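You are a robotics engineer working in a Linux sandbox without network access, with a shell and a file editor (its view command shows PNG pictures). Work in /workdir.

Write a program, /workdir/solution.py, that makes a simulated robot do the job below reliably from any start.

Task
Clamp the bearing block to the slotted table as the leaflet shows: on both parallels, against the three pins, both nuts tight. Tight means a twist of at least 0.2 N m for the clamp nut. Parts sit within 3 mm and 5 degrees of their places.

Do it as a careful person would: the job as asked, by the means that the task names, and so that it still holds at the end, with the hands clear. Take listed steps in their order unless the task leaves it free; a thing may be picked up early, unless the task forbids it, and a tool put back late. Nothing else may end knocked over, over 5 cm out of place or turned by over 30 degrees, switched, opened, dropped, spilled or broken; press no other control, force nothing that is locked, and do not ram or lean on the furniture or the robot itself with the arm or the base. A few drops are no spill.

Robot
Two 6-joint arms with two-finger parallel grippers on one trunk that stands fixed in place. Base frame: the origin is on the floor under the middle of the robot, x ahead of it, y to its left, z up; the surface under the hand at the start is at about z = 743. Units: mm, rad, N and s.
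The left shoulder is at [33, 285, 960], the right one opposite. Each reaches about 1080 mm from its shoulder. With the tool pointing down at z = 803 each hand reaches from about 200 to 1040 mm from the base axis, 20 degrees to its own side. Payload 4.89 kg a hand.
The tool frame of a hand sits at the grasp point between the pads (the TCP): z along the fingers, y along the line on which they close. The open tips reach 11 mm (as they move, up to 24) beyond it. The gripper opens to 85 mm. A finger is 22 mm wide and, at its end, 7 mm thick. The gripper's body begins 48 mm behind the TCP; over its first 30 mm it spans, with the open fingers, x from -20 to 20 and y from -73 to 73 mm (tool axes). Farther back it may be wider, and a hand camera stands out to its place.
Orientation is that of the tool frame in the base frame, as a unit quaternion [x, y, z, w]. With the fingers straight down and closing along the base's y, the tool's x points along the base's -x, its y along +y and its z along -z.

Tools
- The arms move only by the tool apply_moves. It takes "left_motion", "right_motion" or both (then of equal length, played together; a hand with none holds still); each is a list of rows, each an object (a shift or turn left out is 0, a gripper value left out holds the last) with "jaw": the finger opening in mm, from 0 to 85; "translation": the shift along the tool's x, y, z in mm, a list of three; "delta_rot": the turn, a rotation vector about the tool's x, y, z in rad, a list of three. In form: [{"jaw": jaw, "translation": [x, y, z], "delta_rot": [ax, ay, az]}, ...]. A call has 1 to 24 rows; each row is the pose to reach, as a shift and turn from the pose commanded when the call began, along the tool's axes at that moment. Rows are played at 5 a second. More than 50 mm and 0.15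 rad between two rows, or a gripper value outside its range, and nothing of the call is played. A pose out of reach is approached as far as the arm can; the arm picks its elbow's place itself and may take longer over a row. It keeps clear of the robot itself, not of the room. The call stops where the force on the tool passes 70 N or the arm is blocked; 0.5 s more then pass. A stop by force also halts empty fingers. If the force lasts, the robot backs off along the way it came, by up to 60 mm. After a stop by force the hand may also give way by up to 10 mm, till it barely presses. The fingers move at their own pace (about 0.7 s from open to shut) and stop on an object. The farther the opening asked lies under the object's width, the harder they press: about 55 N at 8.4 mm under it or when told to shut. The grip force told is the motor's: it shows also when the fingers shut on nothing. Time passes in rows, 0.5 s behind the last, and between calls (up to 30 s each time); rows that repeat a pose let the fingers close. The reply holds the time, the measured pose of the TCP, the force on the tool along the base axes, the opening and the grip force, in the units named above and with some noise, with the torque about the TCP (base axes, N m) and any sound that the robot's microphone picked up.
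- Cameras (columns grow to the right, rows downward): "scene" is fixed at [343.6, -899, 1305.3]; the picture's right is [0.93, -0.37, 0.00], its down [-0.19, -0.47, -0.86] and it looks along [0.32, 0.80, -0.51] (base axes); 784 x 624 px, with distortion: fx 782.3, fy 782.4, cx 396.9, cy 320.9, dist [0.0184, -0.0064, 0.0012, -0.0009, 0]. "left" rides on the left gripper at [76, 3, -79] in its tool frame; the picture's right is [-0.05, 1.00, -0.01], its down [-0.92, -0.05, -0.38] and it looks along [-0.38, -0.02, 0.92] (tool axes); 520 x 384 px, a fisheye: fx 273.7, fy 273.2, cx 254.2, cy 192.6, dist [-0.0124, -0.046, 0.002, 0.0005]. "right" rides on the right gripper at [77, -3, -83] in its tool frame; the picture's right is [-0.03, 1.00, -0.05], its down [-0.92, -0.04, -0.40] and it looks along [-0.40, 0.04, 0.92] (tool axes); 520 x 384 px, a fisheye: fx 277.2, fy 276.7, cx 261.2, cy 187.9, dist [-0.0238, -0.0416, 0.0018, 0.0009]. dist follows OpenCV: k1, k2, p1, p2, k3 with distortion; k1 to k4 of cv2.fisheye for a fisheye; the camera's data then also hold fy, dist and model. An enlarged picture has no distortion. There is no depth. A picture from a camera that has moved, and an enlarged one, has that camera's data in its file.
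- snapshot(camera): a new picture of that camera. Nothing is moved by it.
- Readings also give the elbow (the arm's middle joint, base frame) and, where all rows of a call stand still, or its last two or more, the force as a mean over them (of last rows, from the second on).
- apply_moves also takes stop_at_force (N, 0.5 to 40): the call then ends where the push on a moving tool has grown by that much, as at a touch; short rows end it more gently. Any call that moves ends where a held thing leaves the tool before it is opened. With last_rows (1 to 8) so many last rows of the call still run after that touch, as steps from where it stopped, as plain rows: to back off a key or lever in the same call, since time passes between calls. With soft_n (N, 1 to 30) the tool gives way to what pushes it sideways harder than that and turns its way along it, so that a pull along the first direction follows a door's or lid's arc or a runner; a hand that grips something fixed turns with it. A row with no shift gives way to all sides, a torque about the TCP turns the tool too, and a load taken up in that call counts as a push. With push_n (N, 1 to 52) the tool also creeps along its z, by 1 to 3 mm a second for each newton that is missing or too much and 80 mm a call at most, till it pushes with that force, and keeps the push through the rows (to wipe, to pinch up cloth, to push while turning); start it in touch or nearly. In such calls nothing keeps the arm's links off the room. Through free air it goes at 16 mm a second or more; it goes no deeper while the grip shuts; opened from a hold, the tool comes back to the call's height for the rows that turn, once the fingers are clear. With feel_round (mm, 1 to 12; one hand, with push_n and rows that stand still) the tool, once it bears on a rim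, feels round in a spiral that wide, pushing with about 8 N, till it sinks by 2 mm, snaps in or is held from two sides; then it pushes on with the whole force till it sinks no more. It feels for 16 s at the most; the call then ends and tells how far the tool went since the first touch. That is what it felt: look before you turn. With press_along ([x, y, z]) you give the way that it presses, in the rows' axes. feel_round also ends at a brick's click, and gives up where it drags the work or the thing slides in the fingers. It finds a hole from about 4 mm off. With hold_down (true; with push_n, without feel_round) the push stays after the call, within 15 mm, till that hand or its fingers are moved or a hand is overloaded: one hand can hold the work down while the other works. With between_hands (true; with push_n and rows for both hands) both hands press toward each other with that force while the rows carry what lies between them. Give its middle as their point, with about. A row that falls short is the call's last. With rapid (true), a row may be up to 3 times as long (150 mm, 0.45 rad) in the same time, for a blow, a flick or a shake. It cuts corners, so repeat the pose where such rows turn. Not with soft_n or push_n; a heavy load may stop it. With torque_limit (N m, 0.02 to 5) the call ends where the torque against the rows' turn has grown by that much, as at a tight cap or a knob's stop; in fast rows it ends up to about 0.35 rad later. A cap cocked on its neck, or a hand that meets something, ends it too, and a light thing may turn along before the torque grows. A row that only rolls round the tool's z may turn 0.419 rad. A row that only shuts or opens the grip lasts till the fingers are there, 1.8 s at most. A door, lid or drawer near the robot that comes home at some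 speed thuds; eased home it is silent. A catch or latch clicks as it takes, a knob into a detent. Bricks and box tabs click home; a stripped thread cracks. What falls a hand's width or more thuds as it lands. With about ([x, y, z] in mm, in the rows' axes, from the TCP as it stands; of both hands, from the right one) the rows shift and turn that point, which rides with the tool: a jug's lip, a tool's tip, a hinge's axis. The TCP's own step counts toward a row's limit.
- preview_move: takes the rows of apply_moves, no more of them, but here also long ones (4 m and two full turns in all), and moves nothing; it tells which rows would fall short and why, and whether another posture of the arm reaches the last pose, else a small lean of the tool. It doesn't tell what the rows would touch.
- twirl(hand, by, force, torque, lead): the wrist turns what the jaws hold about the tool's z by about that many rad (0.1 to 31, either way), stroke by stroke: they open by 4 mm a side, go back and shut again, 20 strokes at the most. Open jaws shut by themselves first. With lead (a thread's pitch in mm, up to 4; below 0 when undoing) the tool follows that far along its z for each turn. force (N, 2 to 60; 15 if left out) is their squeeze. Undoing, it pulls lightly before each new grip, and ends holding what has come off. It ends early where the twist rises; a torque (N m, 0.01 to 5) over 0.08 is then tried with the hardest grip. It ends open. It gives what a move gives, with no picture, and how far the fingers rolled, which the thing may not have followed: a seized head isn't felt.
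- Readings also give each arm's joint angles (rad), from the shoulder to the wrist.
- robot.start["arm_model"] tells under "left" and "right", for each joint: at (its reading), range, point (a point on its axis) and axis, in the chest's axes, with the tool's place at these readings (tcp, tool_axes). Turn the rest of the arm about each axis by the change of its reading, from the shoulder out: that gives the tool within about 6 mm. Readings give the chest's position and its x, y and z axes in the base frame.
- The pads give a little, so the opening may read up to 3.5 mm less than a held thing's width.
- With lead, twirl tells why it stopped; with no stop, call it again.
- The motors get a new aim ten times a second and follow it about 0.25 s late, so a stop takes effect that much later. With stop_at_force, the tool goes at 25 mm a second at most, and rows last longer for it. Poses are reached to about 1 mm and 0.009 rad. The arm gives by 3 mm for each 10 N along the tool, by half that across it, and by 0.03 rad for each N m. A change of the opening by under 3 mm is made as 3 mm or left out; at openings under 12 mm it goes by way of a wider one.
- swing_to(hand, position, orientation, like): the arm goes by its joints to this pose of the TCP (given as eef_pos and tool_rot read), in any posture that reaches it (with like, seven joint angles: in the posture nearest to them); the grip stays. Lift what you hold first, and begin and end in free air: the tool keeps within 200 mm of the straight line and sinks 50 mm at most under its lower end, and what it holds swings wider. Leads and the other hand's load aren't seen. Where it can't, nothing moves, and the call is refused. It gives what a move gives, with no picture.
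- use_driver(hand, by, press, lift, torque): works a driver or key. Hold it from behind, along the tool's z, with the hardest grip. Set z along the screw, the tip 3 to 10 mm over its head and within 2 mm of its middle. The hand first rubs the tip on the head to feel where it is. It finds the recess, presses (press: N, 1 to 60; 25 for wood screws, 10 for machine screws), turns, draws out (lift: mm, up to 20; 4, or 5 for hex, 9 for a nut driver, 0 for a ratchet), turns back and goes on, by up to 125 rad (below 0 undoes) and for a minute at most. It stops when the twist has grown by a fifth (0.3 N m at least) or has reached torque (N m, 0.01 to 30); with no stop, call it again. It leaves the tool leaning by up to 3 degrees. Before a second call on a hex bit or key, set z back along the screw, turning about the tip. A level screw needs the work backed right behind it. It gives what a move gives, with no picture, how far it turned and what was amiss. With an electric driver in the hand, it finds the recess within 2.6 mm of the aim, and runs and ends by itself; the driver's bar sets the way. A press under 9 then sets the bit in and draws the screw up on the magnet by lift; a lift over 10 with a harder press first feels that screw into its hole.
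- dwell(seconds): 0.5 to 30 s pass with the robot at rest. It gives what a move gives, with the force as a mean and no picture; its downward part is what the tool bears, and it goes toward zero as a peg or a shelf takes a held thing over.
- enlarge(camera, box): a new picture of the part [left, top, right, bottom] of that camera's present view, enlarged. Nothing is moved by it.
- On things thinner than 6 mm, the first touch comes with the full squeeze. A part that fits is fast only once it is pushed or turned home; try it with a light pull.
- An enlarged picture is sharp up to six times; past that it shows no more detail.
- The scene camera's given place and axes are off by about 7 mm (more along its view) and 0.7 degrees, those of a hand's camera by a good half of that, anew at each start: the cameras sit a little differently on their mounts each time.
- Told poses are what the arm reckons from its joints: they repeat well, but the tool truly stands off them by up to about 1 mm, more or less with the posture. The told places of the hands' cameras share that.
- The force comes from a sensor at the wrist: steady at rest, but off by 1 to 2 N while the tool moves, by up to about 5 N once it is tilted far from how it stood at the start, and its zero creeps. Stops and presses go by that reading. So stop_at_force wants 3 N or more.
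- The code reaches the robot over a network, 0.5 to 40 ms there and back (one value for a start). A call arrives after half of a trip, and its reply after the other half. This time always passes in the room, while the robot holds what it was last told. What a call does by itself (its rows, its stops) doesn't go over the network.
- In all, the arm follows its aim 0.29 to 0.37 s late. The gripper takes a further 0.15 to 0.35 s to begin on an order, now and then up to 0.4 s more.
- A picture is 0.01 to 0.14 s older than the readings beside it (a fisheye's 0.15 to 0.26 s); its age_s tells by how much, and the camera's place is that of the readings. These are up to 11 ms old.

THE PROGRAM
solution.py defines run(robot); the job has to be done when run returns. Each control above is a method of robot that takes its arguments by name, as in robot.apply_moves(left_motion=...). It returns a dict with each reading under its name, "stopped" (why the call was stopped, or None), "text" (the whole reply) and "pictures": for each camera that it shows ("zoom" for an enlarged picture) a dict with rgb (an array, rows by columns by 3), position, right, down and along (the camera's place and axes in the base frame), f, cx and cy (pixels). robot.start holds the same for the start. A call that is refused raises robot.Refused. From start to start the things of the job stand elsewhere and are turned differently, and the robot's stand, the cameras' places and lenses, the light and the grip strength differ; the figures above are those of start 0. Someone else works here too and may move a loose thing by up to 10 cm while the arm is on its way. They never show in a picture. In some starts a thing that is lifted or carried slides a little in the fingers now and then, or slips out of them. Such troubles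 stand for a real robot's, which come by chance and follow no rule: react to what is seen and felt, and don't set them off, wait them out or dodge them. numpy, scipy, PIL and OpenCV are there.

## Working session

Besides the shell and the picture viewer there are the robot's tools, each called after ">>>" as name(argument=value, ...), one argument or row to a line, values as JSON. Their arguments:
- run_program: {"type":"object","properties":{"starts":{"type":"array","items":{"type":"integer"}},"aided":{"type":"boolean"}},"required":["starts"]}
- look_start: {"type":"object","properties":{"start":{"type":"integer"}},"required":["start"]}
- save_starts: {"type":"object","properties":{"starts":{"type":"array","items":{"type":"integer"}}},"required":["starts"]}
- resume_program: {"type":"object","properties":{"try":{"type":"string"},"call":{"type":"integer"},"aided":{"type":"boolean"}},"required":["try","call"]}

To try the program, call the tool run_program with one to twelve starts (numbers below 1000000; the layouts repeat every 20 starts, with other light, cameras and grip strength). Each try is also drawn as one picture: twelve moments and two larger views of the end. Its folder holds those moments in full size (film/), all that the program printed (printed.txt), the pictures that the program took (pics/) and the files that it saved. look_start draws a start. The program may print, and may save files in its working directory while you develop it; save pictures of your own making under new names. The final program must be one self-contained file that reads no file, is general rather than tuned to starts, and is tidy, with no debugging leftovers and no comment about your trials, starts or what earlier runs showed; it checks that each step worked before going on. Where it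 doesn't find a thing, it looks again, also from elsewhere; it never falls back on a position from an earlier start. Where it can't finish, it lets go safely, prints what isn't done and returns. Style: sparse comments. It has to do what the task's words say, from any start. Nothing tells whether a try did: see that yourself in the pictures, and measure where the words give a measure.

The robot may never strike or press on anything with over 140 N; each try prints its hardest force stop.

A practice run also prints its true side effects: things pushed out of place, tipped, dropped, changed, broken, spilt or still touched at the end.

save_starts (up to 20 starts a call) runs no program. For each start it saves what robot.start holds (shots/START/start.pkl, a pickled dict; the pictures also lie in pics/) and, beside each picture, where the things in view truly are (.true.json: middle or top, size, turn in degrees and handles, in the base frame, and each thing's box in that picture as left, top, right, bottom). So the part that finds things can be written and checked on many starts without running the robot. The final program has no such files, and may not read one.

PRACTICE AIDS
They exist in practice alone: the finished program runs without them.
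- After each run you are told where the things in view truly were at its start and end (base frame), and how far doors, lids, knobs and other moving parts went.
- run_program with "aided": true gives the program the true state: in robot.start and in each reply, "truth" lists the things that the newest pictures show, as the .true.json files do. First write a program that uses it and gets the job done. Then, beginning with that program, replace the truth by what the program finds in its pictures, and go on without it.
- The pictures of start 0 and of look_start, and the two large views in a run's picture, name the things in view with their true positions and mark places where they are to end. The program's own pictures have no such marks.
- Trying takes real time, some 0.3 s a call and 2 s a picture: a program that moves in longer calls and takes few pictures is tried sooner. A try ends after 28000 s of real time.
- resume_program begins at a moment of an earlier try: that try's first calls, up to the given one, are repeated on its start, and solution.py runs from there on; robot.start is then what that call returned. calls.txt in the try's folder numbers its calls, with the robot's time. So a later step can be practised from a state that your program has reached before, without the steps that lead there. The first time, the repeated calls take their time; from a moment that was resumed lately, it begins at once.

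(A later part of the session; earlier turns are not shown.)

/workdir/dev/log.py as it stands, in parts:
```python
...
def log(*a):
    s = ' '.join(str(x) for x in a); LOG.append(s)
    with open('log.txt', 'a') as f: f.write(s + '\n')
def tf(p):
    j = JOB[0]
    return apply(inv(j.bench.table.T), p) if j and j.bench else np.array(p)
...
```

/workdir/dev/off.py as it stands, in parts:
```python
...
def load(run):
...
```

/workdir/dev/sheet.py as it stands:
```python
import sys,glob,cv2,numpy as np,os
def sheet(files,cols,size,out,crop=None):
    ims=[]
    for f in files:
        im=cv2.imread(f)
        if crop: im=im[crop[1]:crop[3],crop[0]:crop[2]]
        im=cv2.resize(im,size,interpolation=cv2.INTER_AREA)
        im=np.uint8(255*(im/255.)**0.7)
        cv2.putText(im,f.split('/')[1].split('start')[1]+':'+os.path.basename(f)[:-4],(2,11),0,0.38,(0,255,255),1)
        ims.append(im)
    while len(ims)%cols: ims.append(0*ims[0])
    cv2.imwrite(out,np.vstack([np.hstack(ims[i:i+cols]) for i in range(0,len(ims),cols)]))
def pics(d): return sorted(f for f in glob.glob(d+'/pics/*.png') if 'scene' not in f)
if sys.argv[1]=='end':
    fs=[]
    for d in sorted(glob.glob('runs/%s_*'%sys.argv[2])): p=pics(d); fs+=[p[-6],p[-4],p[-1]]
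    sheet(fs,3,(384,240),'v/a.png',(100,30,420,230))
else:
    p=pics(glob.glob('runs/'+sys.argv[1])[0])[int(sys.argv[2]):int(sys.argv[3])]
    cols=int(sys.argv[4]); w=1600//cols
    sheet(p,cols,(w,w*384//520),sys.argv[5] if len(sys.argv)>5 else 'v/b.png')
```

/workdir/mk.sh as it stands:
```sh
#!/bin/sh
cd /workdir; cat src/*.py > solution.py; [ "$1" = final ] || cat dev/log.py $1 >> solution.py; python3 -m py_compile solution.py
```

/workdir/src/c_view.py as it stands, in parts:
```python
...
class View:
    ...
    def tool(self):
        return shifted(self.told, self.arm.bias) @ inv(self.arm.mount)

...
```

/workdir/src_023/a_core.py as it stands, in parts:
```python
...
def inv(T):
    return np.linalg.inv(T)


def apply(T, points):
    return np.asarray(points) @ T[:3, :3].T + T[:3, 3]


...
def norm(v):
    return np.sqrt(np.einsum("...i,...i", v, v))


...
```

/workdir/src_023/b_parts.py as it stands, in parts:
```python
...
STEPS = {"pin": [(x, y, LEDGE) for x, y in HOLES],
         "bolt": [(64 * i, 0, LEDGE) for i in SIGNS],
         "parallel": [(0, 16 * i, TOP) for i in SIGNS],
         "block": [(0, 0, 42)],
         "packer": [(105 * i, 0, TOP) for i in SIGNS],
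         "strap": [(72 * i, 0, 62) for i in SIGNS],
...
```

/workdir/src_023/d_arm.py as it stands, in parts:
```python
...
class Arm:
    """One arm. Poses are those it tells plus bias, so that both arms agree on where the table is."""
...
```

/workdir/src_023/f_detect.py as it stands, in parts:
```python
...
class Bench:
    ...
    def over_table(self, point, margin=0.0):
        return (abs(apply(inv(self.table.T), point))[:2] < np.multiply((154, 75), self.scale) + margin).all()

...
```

View /workdir/v/a.png

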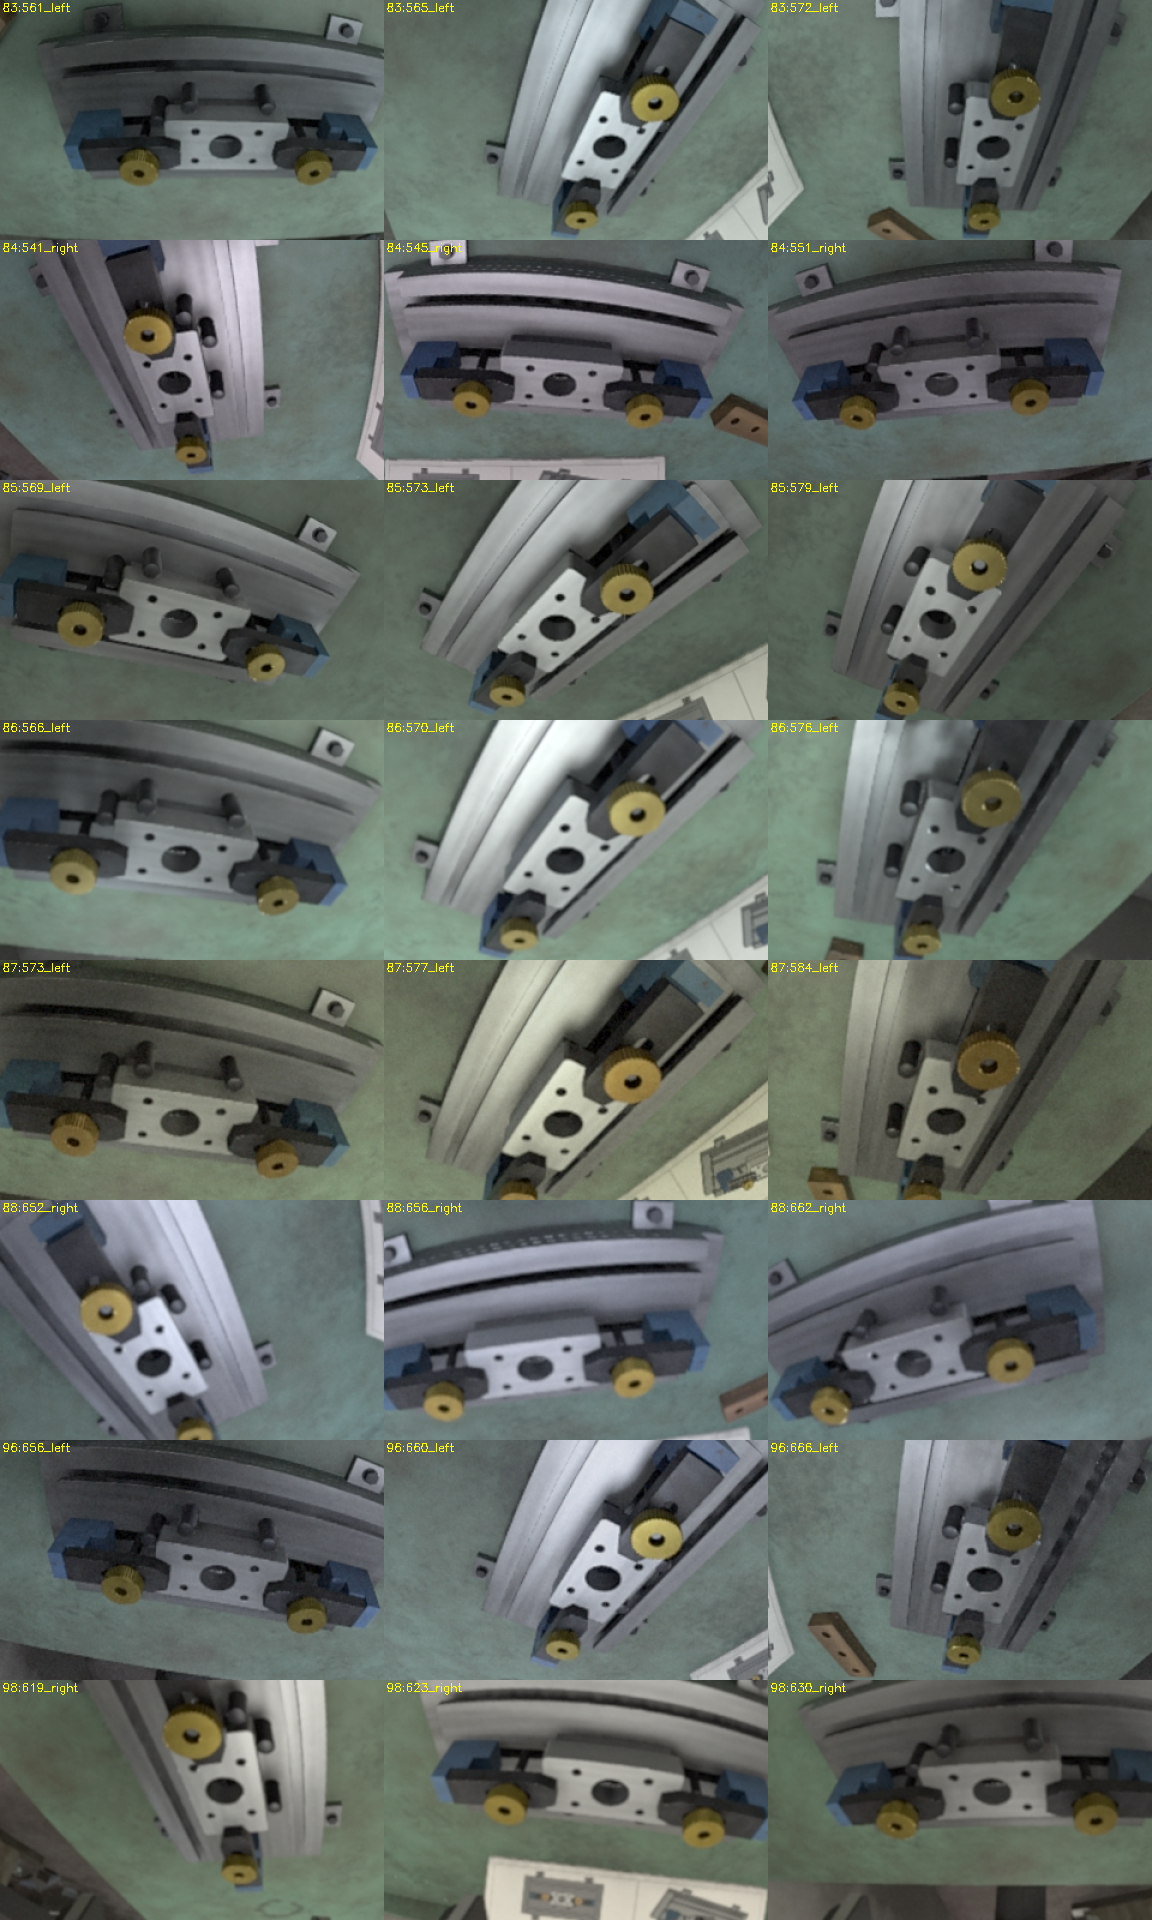

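View /workdir/v/b.png

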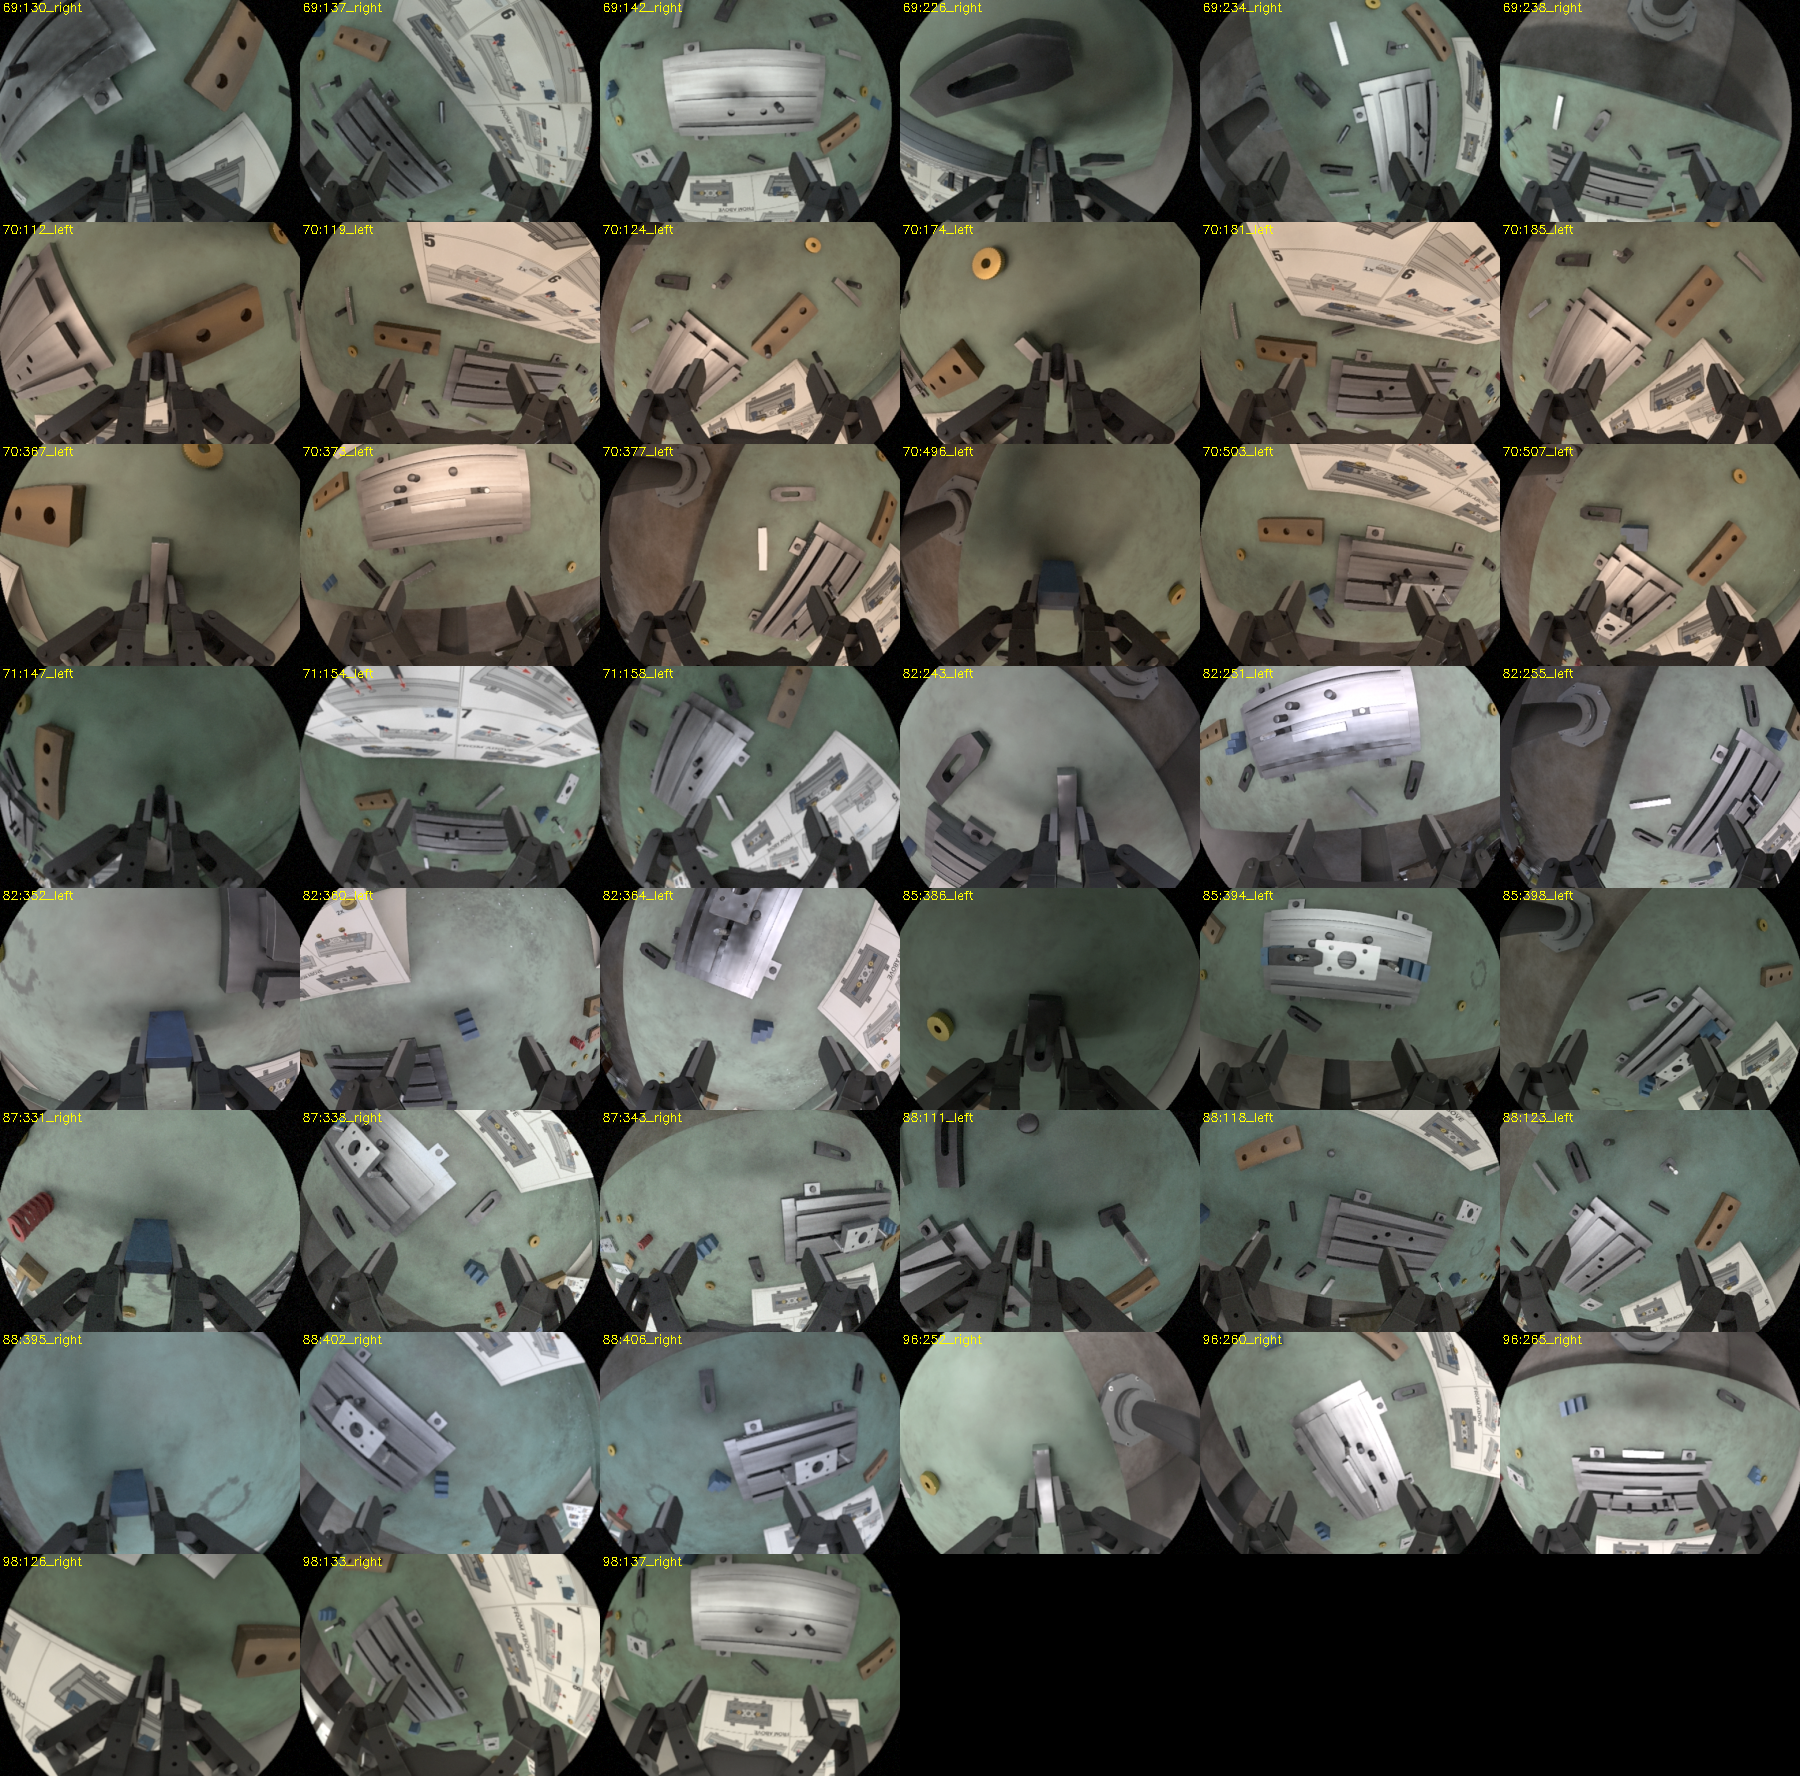

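```bash
cd /workdir && cp solution.py v/final_024.py && cp -r src src_024 && cat dev/log.py && cat dev/proof.py && cat dev/rep.py && timeout 60 python3 dev/sheet.py 026_start83 116 148 5
```

```text
# ======== dev overlay
import pickle, time, sys, traceback
np.set_printoptions(suppress=True, linewidth=200, precision=1, floatmode='fixed')
LIMIT = 2400; LATE = []; LOG = []; EVENTS = []; NCALL = [0]; VIEWS = []; FITS = []; JOB = [None]; T0 = [0]
def log(*a):
    s = ' '.join(str(x) for x in a); LOG.append(s)
    with open('log.txt', 'a') as f: f.write(s + '\n')
def tf(p):
    j = JOB[0]
    return apply(inv(j.bench.table.T), p) if j and j.bench else np.array(p)
class Spy:
    def __init__(self, robot): self.r = robot; self.start = robot.start; self.Refused = robot.Refused
    def __getattr__(self, name):
        def call(**k):
            out = getattr(self.r, name)(**k); NCALL[0] += 1
            if time.time() - T0[0] > LIMIT and not LATE: LATE.append(1); raise Hopeless('practice time is up')
            if name in ('snapshot', 'enlarge'): return out
            hand = k.get('hand') or ('left' if 'left_motion' in k else 'right' if 'right_motion' in k else JOB[0].arm.name)
            opts = {a: b for a, b in k.items() if not a.endswith('motion') and a != 'hand'}
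            st = out['stopped'] or ''
            st0 = st
            if 'changed by as much' in st: st = 'TOUCH'
            if 'torque grew' in st: st = 'TWIST'
            if 'left the tool' in st: st = st[:17] + ' SLIPPED'
            f = sys._getframe(1); names = []
            while f and len(names) < 2:
                if f.f_code.co_name not in ('play', 'move', 'go', 'feel', 'travel', 'w'): names.append(f.f_code.co_name)
                f = f.f_back
            log('#%d' % NCALL[0], '<'.join(names), hand[0], name if name != 'apply_moves' else '', opts.pop('stop_at_force', ''), opts or '', tf(out[hand + '_eef_pos']), 'F', np.array(out[hand + '_force']), 'M%.2f' % out[hand + '_torque'][2], 'o', out[hand + '_opening'], st)
            extra = [l for l in out['text'].split('\n') if l and not l.startswith(('left_', 'right_', 'time', 'chest', 'left joints allow', 'right joints allow')) and 'changed by as much' not in l and l not in st0 and not l.startswith('played')]
            if extra: log('     TEXT', ' | '.join(extra)[:600])
            return out
        return call
_look = Arm.look
def look(self):
    v = _look(self); v.n = len(VIEWS); VIEWS.append(dict(png=cv2.imencode('.png', v.rgb, [cv2.IMWRITE_PNG_COMPRESSION, 1])[1], told=v.told, focal=v.focal, centre=v.centre, model=v.model, dist=v.dist, opening=v.opening, arm=v.arm.name, call=NCALL[0])); return v
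Arm.look = look
_fit = fit
def fit(views, things, sigma, spans, others=(), frame=None, **k):
    D, score = _fit(views, things, sigma, spans, others, frame, **k)
    f = sys._getframe(1)
    if f.f_code.co_name == 'fitted': f = f.f_back
    while f.f_code.co_name.startswith('<'): f = f.f_back
    name = f.f_code.co_name
    g = f.f_back
    while g.f_code.co_name.startswith('<'): g = g.f_back
    quiet = g.f_code.co_name == 'verify' or name == 'in_hand' and sigma[2] > 0
    if name not in ('identify', 'pins_in', 'sharpened', 'settled') and views and not quiet:
        fr = frame if frame is not None and name != 'sight' else shifted(pose(turn=rotvec(JOB[0].bench.table.T)), frame[:3, 3] if frame is not None else things[0].middle)
        E = inv(fr) @ D @ fr
        log('   fit%d' % len(FITS), name, things[0].kind, 'd', E[:3, 3], 'r', np.degrees(rotvec(E)), 'score %.2f' % score, 'at', tf(apply(D, things[0].middle)) if name == 'locate' else '')
        v = views[-1]; pts = []
        for t in things:
            m = Match(v, t.shape, D @ t.T, 1, [o for o in others if o is not t])
            pts.append(np.c_[v.project(apply(D @ t.T, m.points)), m.strength * (abs(m.offsets) < 1.2)])
        FITS.append((v.n, name + ' ' + things[0].kind + ' %.2f' % score, np.vstack(pts), [(t.kind, t.T) for t in things], D))
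    return D, score
def tell(t): return '%s %s up%.2f %.2f' % (t.kind, tf(t.middle).round().astype(int), t.T[2, 2], t.score)
def event(name, views, extra):
    j = JOB[0]; EVENTS.append((name, [v.n for v in views], [(t.kind, t.T, j.places.index(t.place) if t.place else None) for t in j.bench.things], extra))
_hull = Hull.__init__
def hull(self, bench, views, middle, reach, earlier=(), shown=()):
    event('hull', views, (middle, reach, [v.n for v in earlier], [i for i, t in enumerate(bench.others()) if t in shown]))
    self.t0 = time.process_time(); _hull(self, bench, views, middle, reach, earlier, shown)
Hull.__init__ = hull
_find = Hull.find
def find(self, kind):
    t = _find(self, kind); log('HULL e%d' % (len(EVENTS) - 1), kind, '%.0fs' % (time.process_time() - self.t0), tell(t) if t else None); return t
Hull.find = find
_verify = Job.verify
def verify(self, views, thing):
    if not EVENTS or EVENTS[-1][0] != 'verify' or EVENTS[-1][1][0] != views[0].n: event('verify', views, None); log('INSPECT e%d' % (len(EVENTS) - 1))
    p = thing.place; T = thing.T; _verify(self, views, thing)
    log('   VERIFY', thing.kind, (tf(thing.middle) - tf(p.model.middle))[:2] if p else tf(thing.middle), '%.1f' % np.degrees(wrap(heading(thing.T[:3, 0]) - heading(self.bench.table.T[:3, 0]), np.pi) * (thing.kind not in ROUND)), 'v%d%%' % (100 * np.mean([Match(view, thing.shape, thing.T, 1, self.screens(thing)).share for view in views])), 's%.2f' % (thing.score * (thing.T is not T)),
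        'GONE' if thing not in self.bench.things else 'OFF' if p and not thing.place else '')
Job.verify = verify
_hop = Planner.hop
def hop_(self, thing, ends, *a):
    t0 = time.process_time(); h = _hop(self, thing, ends, *a); t0 = time.process_time() - t0
    if t0 > 5: log('SLOWHOP', thing.kind, len(ends), '%.0fs' % t0, bool(h))
    return h
Planner.hop = hop_
_mw = Job.make_way
def make_way(self, things, places):
    event('way', [], (self.bench.clutter, np.packbits(self.bench.bare))); log('MAKEWAY e%d' % (len(EVENTS) - 1)); return _mw(self, things, places)
Job.make_way = make_way
_detect = Bench.detect
def detect(self, *a, **k):
    JOB[0].bench = self; before = list(self.things); event('detect', a[0], a[1:]); t0 = time.process_time(); _detect(self, *a, **k)
    if not before: log('TABLE', 'scale %.3f' % self.scale, self.table.T[:3, 3], 'yaw %.1f' % np.degrees(heading(self.table.T[:3, 0])))
    log('DETECT e%d' % (len(EVENTS) - 1), '%.0fs' % (time.process_time() - t0), '; '.join(tell(t) for t in self.things if t not in before), 'missing', self.missing())
Bench.detect = detect
_take = Job.take
def take(self, hop):
    log('TAKE', hop.thing.kind, hop.arm.name, 'cost %.0f' % hop.cost, tf(hop.thing.middle), '->', tf(hop.end[:3, 3]), 'lean %.0f/%.0f' % (lean(hop.thing.T @ hop.pick), lean(hop.end @ hop.grip)), 'open %.0f/%.0f' % (hop.opening, hop.release), 't=%.0f' % (time.time() - T0[0]))
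    return _take(self, hop)
Job.take = take
_ch = Job.check_hold
def check_hold(self, view):
    old = self.held; slid = _ch(self, view)
    if slid: log('   HOLD', self.held.kind, (self.held.middle - old.middle), np.degrees(rotvec(self.held.T @ inv(old.T))), 's%.2f' % self.held.score)
    return slid
Job.check_hold = check_hold
_rec = Job.recover
def recover(self, trouble):
    if trouble: log('TROUBLE', trouble)
    return _rec(self, trouble)
Job.recover = recover
_mount = Job.mount
def mount(self, hop, p):
    _mount(self, hop, p)
    log('PLACED', p.kind, (tf(p.thing.middle) - tf(p.model.middle))[:2], '' if p.kind in ROUND else '%.1f' % np.degrees(wrap(heading(p.thing.T[:3, 0]) - heading(p.T[:3, 0]), np.pi)), 's%.2f' % p.thing.score)
Job.mount = mount
_init = Job.__init__
def init(self, robot):
    _init(self, robot); JOB[0] = self
Job.__init__ = init
_run = run
def run(robot):
    T0[0] = time.time(); NCALL[0] = 0; JOB[0] = None
    for l in (LATE, LOG, VIEWS, FITS, EVENTS): l.clear()
    try:
        _run(Spy(robot))
    except BaseException:
        log(traceback.format_exc()); print(traceback.format_exc()[-700:])
    j = JOB[0]
    pickle.dump(dict(views=VIEWS, fits=FITS, events=EVENTS,
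                     arms={a.name: (a.fix, a.bias, a.mount) for a in j.arms}, start={k: v for k, v in robot.start.items()},
                     bench=j.bench and (j.bench.table.T, j.bench.scale, j.bench.leaflet.T, [(t.kind, t.T) for t in j.bench.things])), open('dev.pkl', 'wb'))
    print('calls', NCALL[0], 'pics', len(VIEWS), 'real %.0f' % (time.time() - T0[0]))


# ======== dev: proof twist on both nuts at the end (aided)
_work = Job.work
def work(self):
    _work(self)
    def truth(p):
        out = self.arm.robot.snapshot(camera=self.arm.name)
        ts = [t for t in out.get('truth') or [] if 'clamp nut' in t['name']]
        t = min(ts, key=lambda t: norm(np.array(t['centre']) - p.model.middle), default=None)
        return t and {k: v for k, v in t.items() if 'turn' in k or 'yaw' in k}
    for p in self.places[-2:]:
        hop = self.planner.hop(p.thing, [(0, p.path)], 200); self.use(hop.arm); arm = self.arm
        self.travel(shifted(p.thing.T @ hop.pick, 25 * Z), jaw=hop.opening); a = truth(p)
        arm.feel(p.thing.T @ hop.pick, 7, step=10); idle = arm.twist; arm.grip(hop.width); tw = []
        while len(tw) < 12 and (not tw or tw[-1] < 0.2):
            arm.screw(0.012, step=0.04); tw.append(arm.twist - idle)
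        arm.set_jaw(hop.opening); arm.go(shifted(arm.aim, 25 * Z), step=8)
        log('PROOF', a, truth(p), ' '.join('%.2f' % t for t in tw))
Job.work = work
import sys,glob,re
for run in sorted(glob.glob('/workdir/runs/%s*'%sys.argv[1]),key=lambda r:int(r.split('start')[1])):
    L=[re.sub(r' +',' ',l.strip()).replace('[ ','[') for l in open(run+'/log.txt')]
    out=[]; last=''; tw=[]; fin=[]; nd=0
    for i,l in enumerate(L):
        if l.startswith('TAKE'):
            last=l.split()[1]
            if any(m.startswith('MAKEWAY') for m in L[i-3:i]): out.append('%d:aside %s'%(i,l[5:].split(' open')[0]))
        if 'SLIPPED' in l: out.append('SLIP %s %s %s'%(last,l.split()[0],re.search(r'\[.*?\]',l)[0]))
        elif l.startswith('TROUBLE') and 'slipped' not in l: out.append('%d:%s'%(i,l[8:110]))
        elif l.startswith('#') and 'stopped' in l and 'feel_round' not in l: out.append(l[:170])
        elif l.startswith('TEXT'): out.append('%d:%s %s'%(i,last,l[5:100]))
        elif l.startswith(('HOLD','HULL','SLOWHOP','INJECT')) or 'Error' in l or l.endswith(('GONE','OFF')): out.append('%d:%s'%(i,l[:150]))
        elif l.startswith('DETECT'):
            if nd or not l.endswith('[]'): out.append(l if len(l)<130 else l[:14]+'..'+l[-60:])
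            nd+=1
        elif l.startswith('PLACED nut'): tw+=[re.search(r'M(\S+)',m)[1] for m in L[:i] if 'tighten' in m and m.startswith('#')][-1:]
        if l.startswith('INSPECT'): fin=[]
        if l.startswith('VERIFY'):
            x=[float(v) for v in re.findall(r'-?\d+\.\d+',l)]; fin.append((l.split()[1][:3],(x[0]**2+x[1]**2)**.5,x[-2],x[-1]))
    print(run.split('/')[-1],'seen',len(fin),'max',' '.join('%s%.1f/%.1f°'%w[:3] for w in fin if w[1]>1.3 or abs(w[2])>2),'low',' '.join('%s%.2f'%(w[0],w[3]) for w in fin if 0<w[3]<.55),'twist',*tw)
    for o in out[:int(sys.argv[2]) if sys.argv[2:] else 12]: print('  ',o)
```

View /workdir/v/b.png

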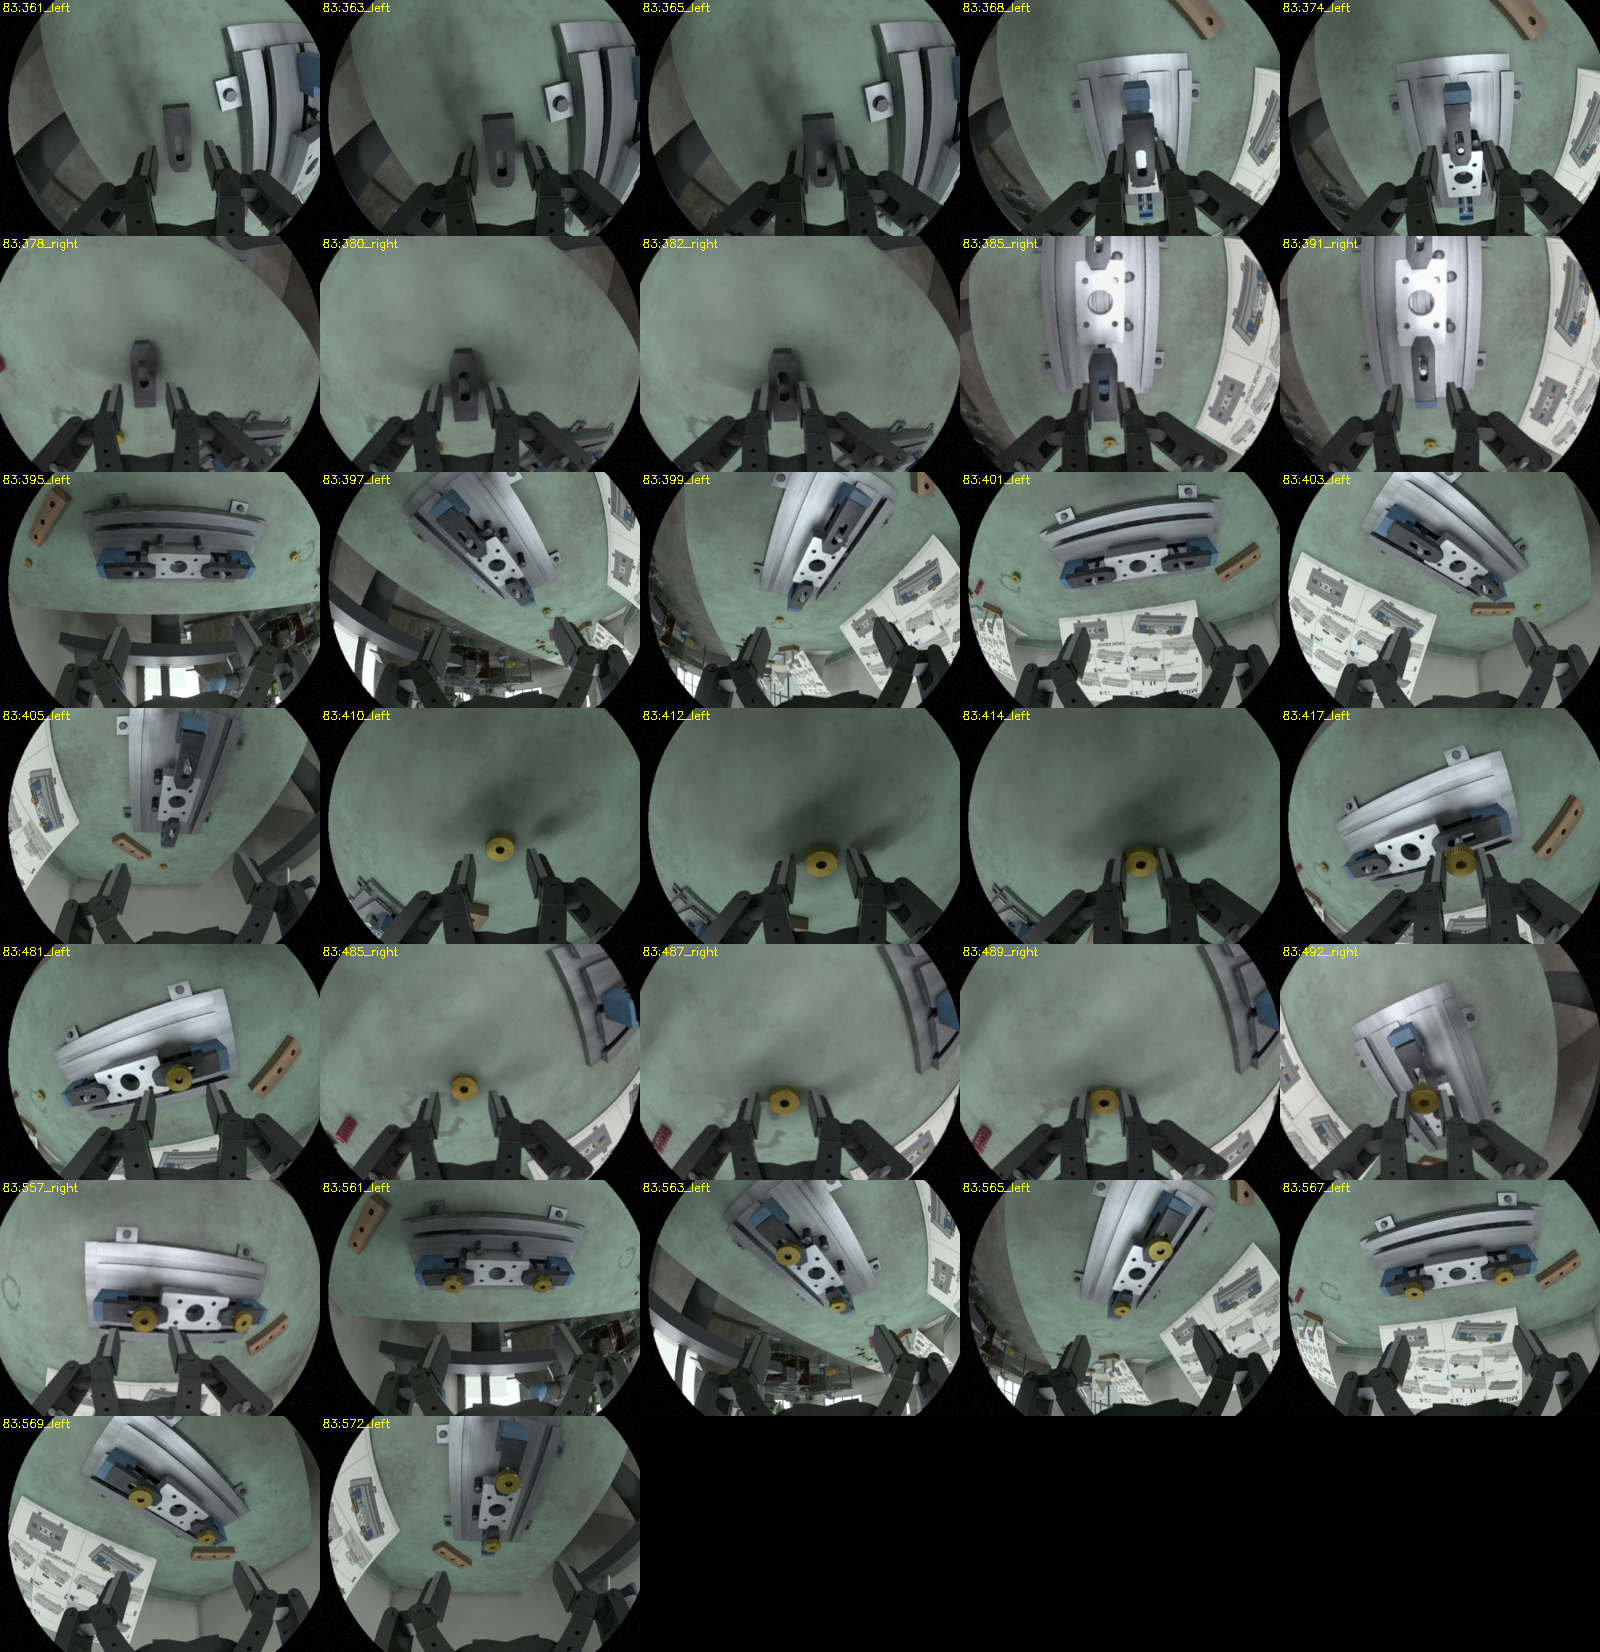

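```bash
cd /workdir && ls src_024 v/final_024.py && sed -i "s/model=v.model/model='fisheye'/" dev/log.py && cat > dev/truth.py <<'E'


# ======== dev: log the true poses of the parts on the table after each picture (aided)
def look(self):
    out = self.robot.snapshot(camera=self.name)
    class Once:
        def snapshot(_, camera): return out
    robot, self.robot = self.robot, Once()
    try: v = _look2(self)
    finally: self.robot = robot
    j = JOB[0]
    if j.bench and j.places:
        rows = []
        for t in out.get('truth') or []:
            kind = t['name'].split()[-1]
            if kind in STEPS and 'dowel' not in t['name'] and 'stripper' not in t['name']:
                c = np.array(t['centre'])
                if j.held and j.held.kind == kind and norm(c - self.tool[:3, 3]) < 50:
                    rows.append('HELD %s %s' % (kind, apply(inv(self.tool), c) - j.held.middle))
                elif j.bench.over_table(c) and kind in ('strap', 'packer', 'block', 'nut'):
                    p = min((p for p in j.places if p.kind == kind), key=lambda p: norm(p.model.middle - c))
                    rows.append('%s%+d %s' % (kind, p.side, (tf(c) - tf(p.model.middle))[:2]))
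        log('   TRUTH', '; '.join(sorted(rows)))
    return v
_look2 = Arm.look
Arm.look = look
E
sh mk.sh dev/truth.py; timeout 20 python3 -c "
import json,glob
print(json.dumps(json.load(open(glob.glob('shots/3/pics/*scene.true.json')[0])))[:500])"
```

```text
v/final_024.py

src_024:
a_core.py
b_parts.py
c_view.py
d_arm.py
e_find.py
f_detect.py
f_hull.py
g_plan.py
h_job.py
{"time_s": 0.0, "things": [{"name": "bearing block", "centre": [794.0, -234.0, 741.0], "size": [86.0, 48.0, 19.0], "yaw": 18.0, "tilt": 0, "foot_top_z": [731.0, 750.0], "box": [531, 397, 585, 444]}, {"name": "stop pin", "centre": [636.0, 373.0, 751.0], "size": [11.0, 11.0, 40.0], "yaw": -134.0, "tilt": 0, "foot_top_z": [731.0, 771.0], "box": [229, 298, 237, 321]}, {"name": "stop pin", "centre": [648.0, 302.0, 751.0], "size": [11.0, 11.0, 40.0], "yaw": -103.0, "tilt": 0, "foot_top_z": [731.0, 771
```

>>> run_program(
  starts=[83],
  aided=true,
)

```text
start 83: the program ran to its end; ended at 1023 s after 523 calls; force stops 0; side effects: none; picture: runs/028_start83/film.png
truly, at the start (base frame, mm): bearing block middle [794.0, -234.0, 741.0], turned 18.0 degrees; stop pin middle [636.0, 373.0, 751.0], turned -134.0 degrees; stop pin middle [648.0, 302.0, 751.0], turned -103.0 degrees; stop pin middle [693.0, 261.0, 751.0], turned 79.0 degrees; tee bolt middle [566.0, 264.0, 764.0], turned -106.0 degrees; ground parallel middle [827.0, 242.0, 738.0], turned -99.0 degrees; stepped packer middle [837.0, 333.0, 752.0], turned 19.0 degrees; slotted strap middle [544.0, 120.0, 737.0], turned 84.0 degrees; tee bolt middle [757.0, -182.0, 764.0], turned -95.0 degrees; ground parallel middle [588.0, 5.0, 738.0], turned 63.0 degrees; stepped packer middle [572.0, -78.0, 752.0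], turned -109.0 degrees; slotted strap middle [618.0, -219.0, 737.0], turned 31.0 degrees; clamp nut middle [634.0, 433.0, 738.0], turned 18.0 degrees; clamp nut middle [723.0, -208.0, 738.0], turned 178.0 degrees; dowel block middle [744.0, 313.0, 742.0], turned -48.0 degrees; die spring middle [715.0, -409.0, 757.0], turned -109.0 degrees
truly, at the end (base frame, mm): bearing block middle [689.0, 78.0, 781.0], turned 96.0 degrees; stop pin middle [721.0, 53.0, 764.0], turned -130.0 degrees; stop pin middle [715.0, 107.0, 764.0], turned -127.0 degrees; ground parallel middle [703.0, 79.0, 764.0], turned 96.0 degrees; stepped packer middle [678.0, 176.0, 779.0], turned 96.0 degrees; slotted strap middle [680.0, 145.0, 796.0], turned 97.0 degrees; tee bolt middle [695.0, 16.0, 777.0], turned -87.0 degrees; ground parallel middle [673.0, 75.0, 764.0], turned 96.0 degrees; stepped packer middle [699.0, -23.0, 779.0], turned -84.0 degrees; slotted strap middle [695.0, 7.0, 796.0], turned -84.0 degrees; clamp nut middle [682.0, 139.0, 808.0], turned 113.0 degrees; clamp nut middle [695.0, 16.0, 808.0], turned 6.0 degrees
calls 523 pics 153 real 1040
```

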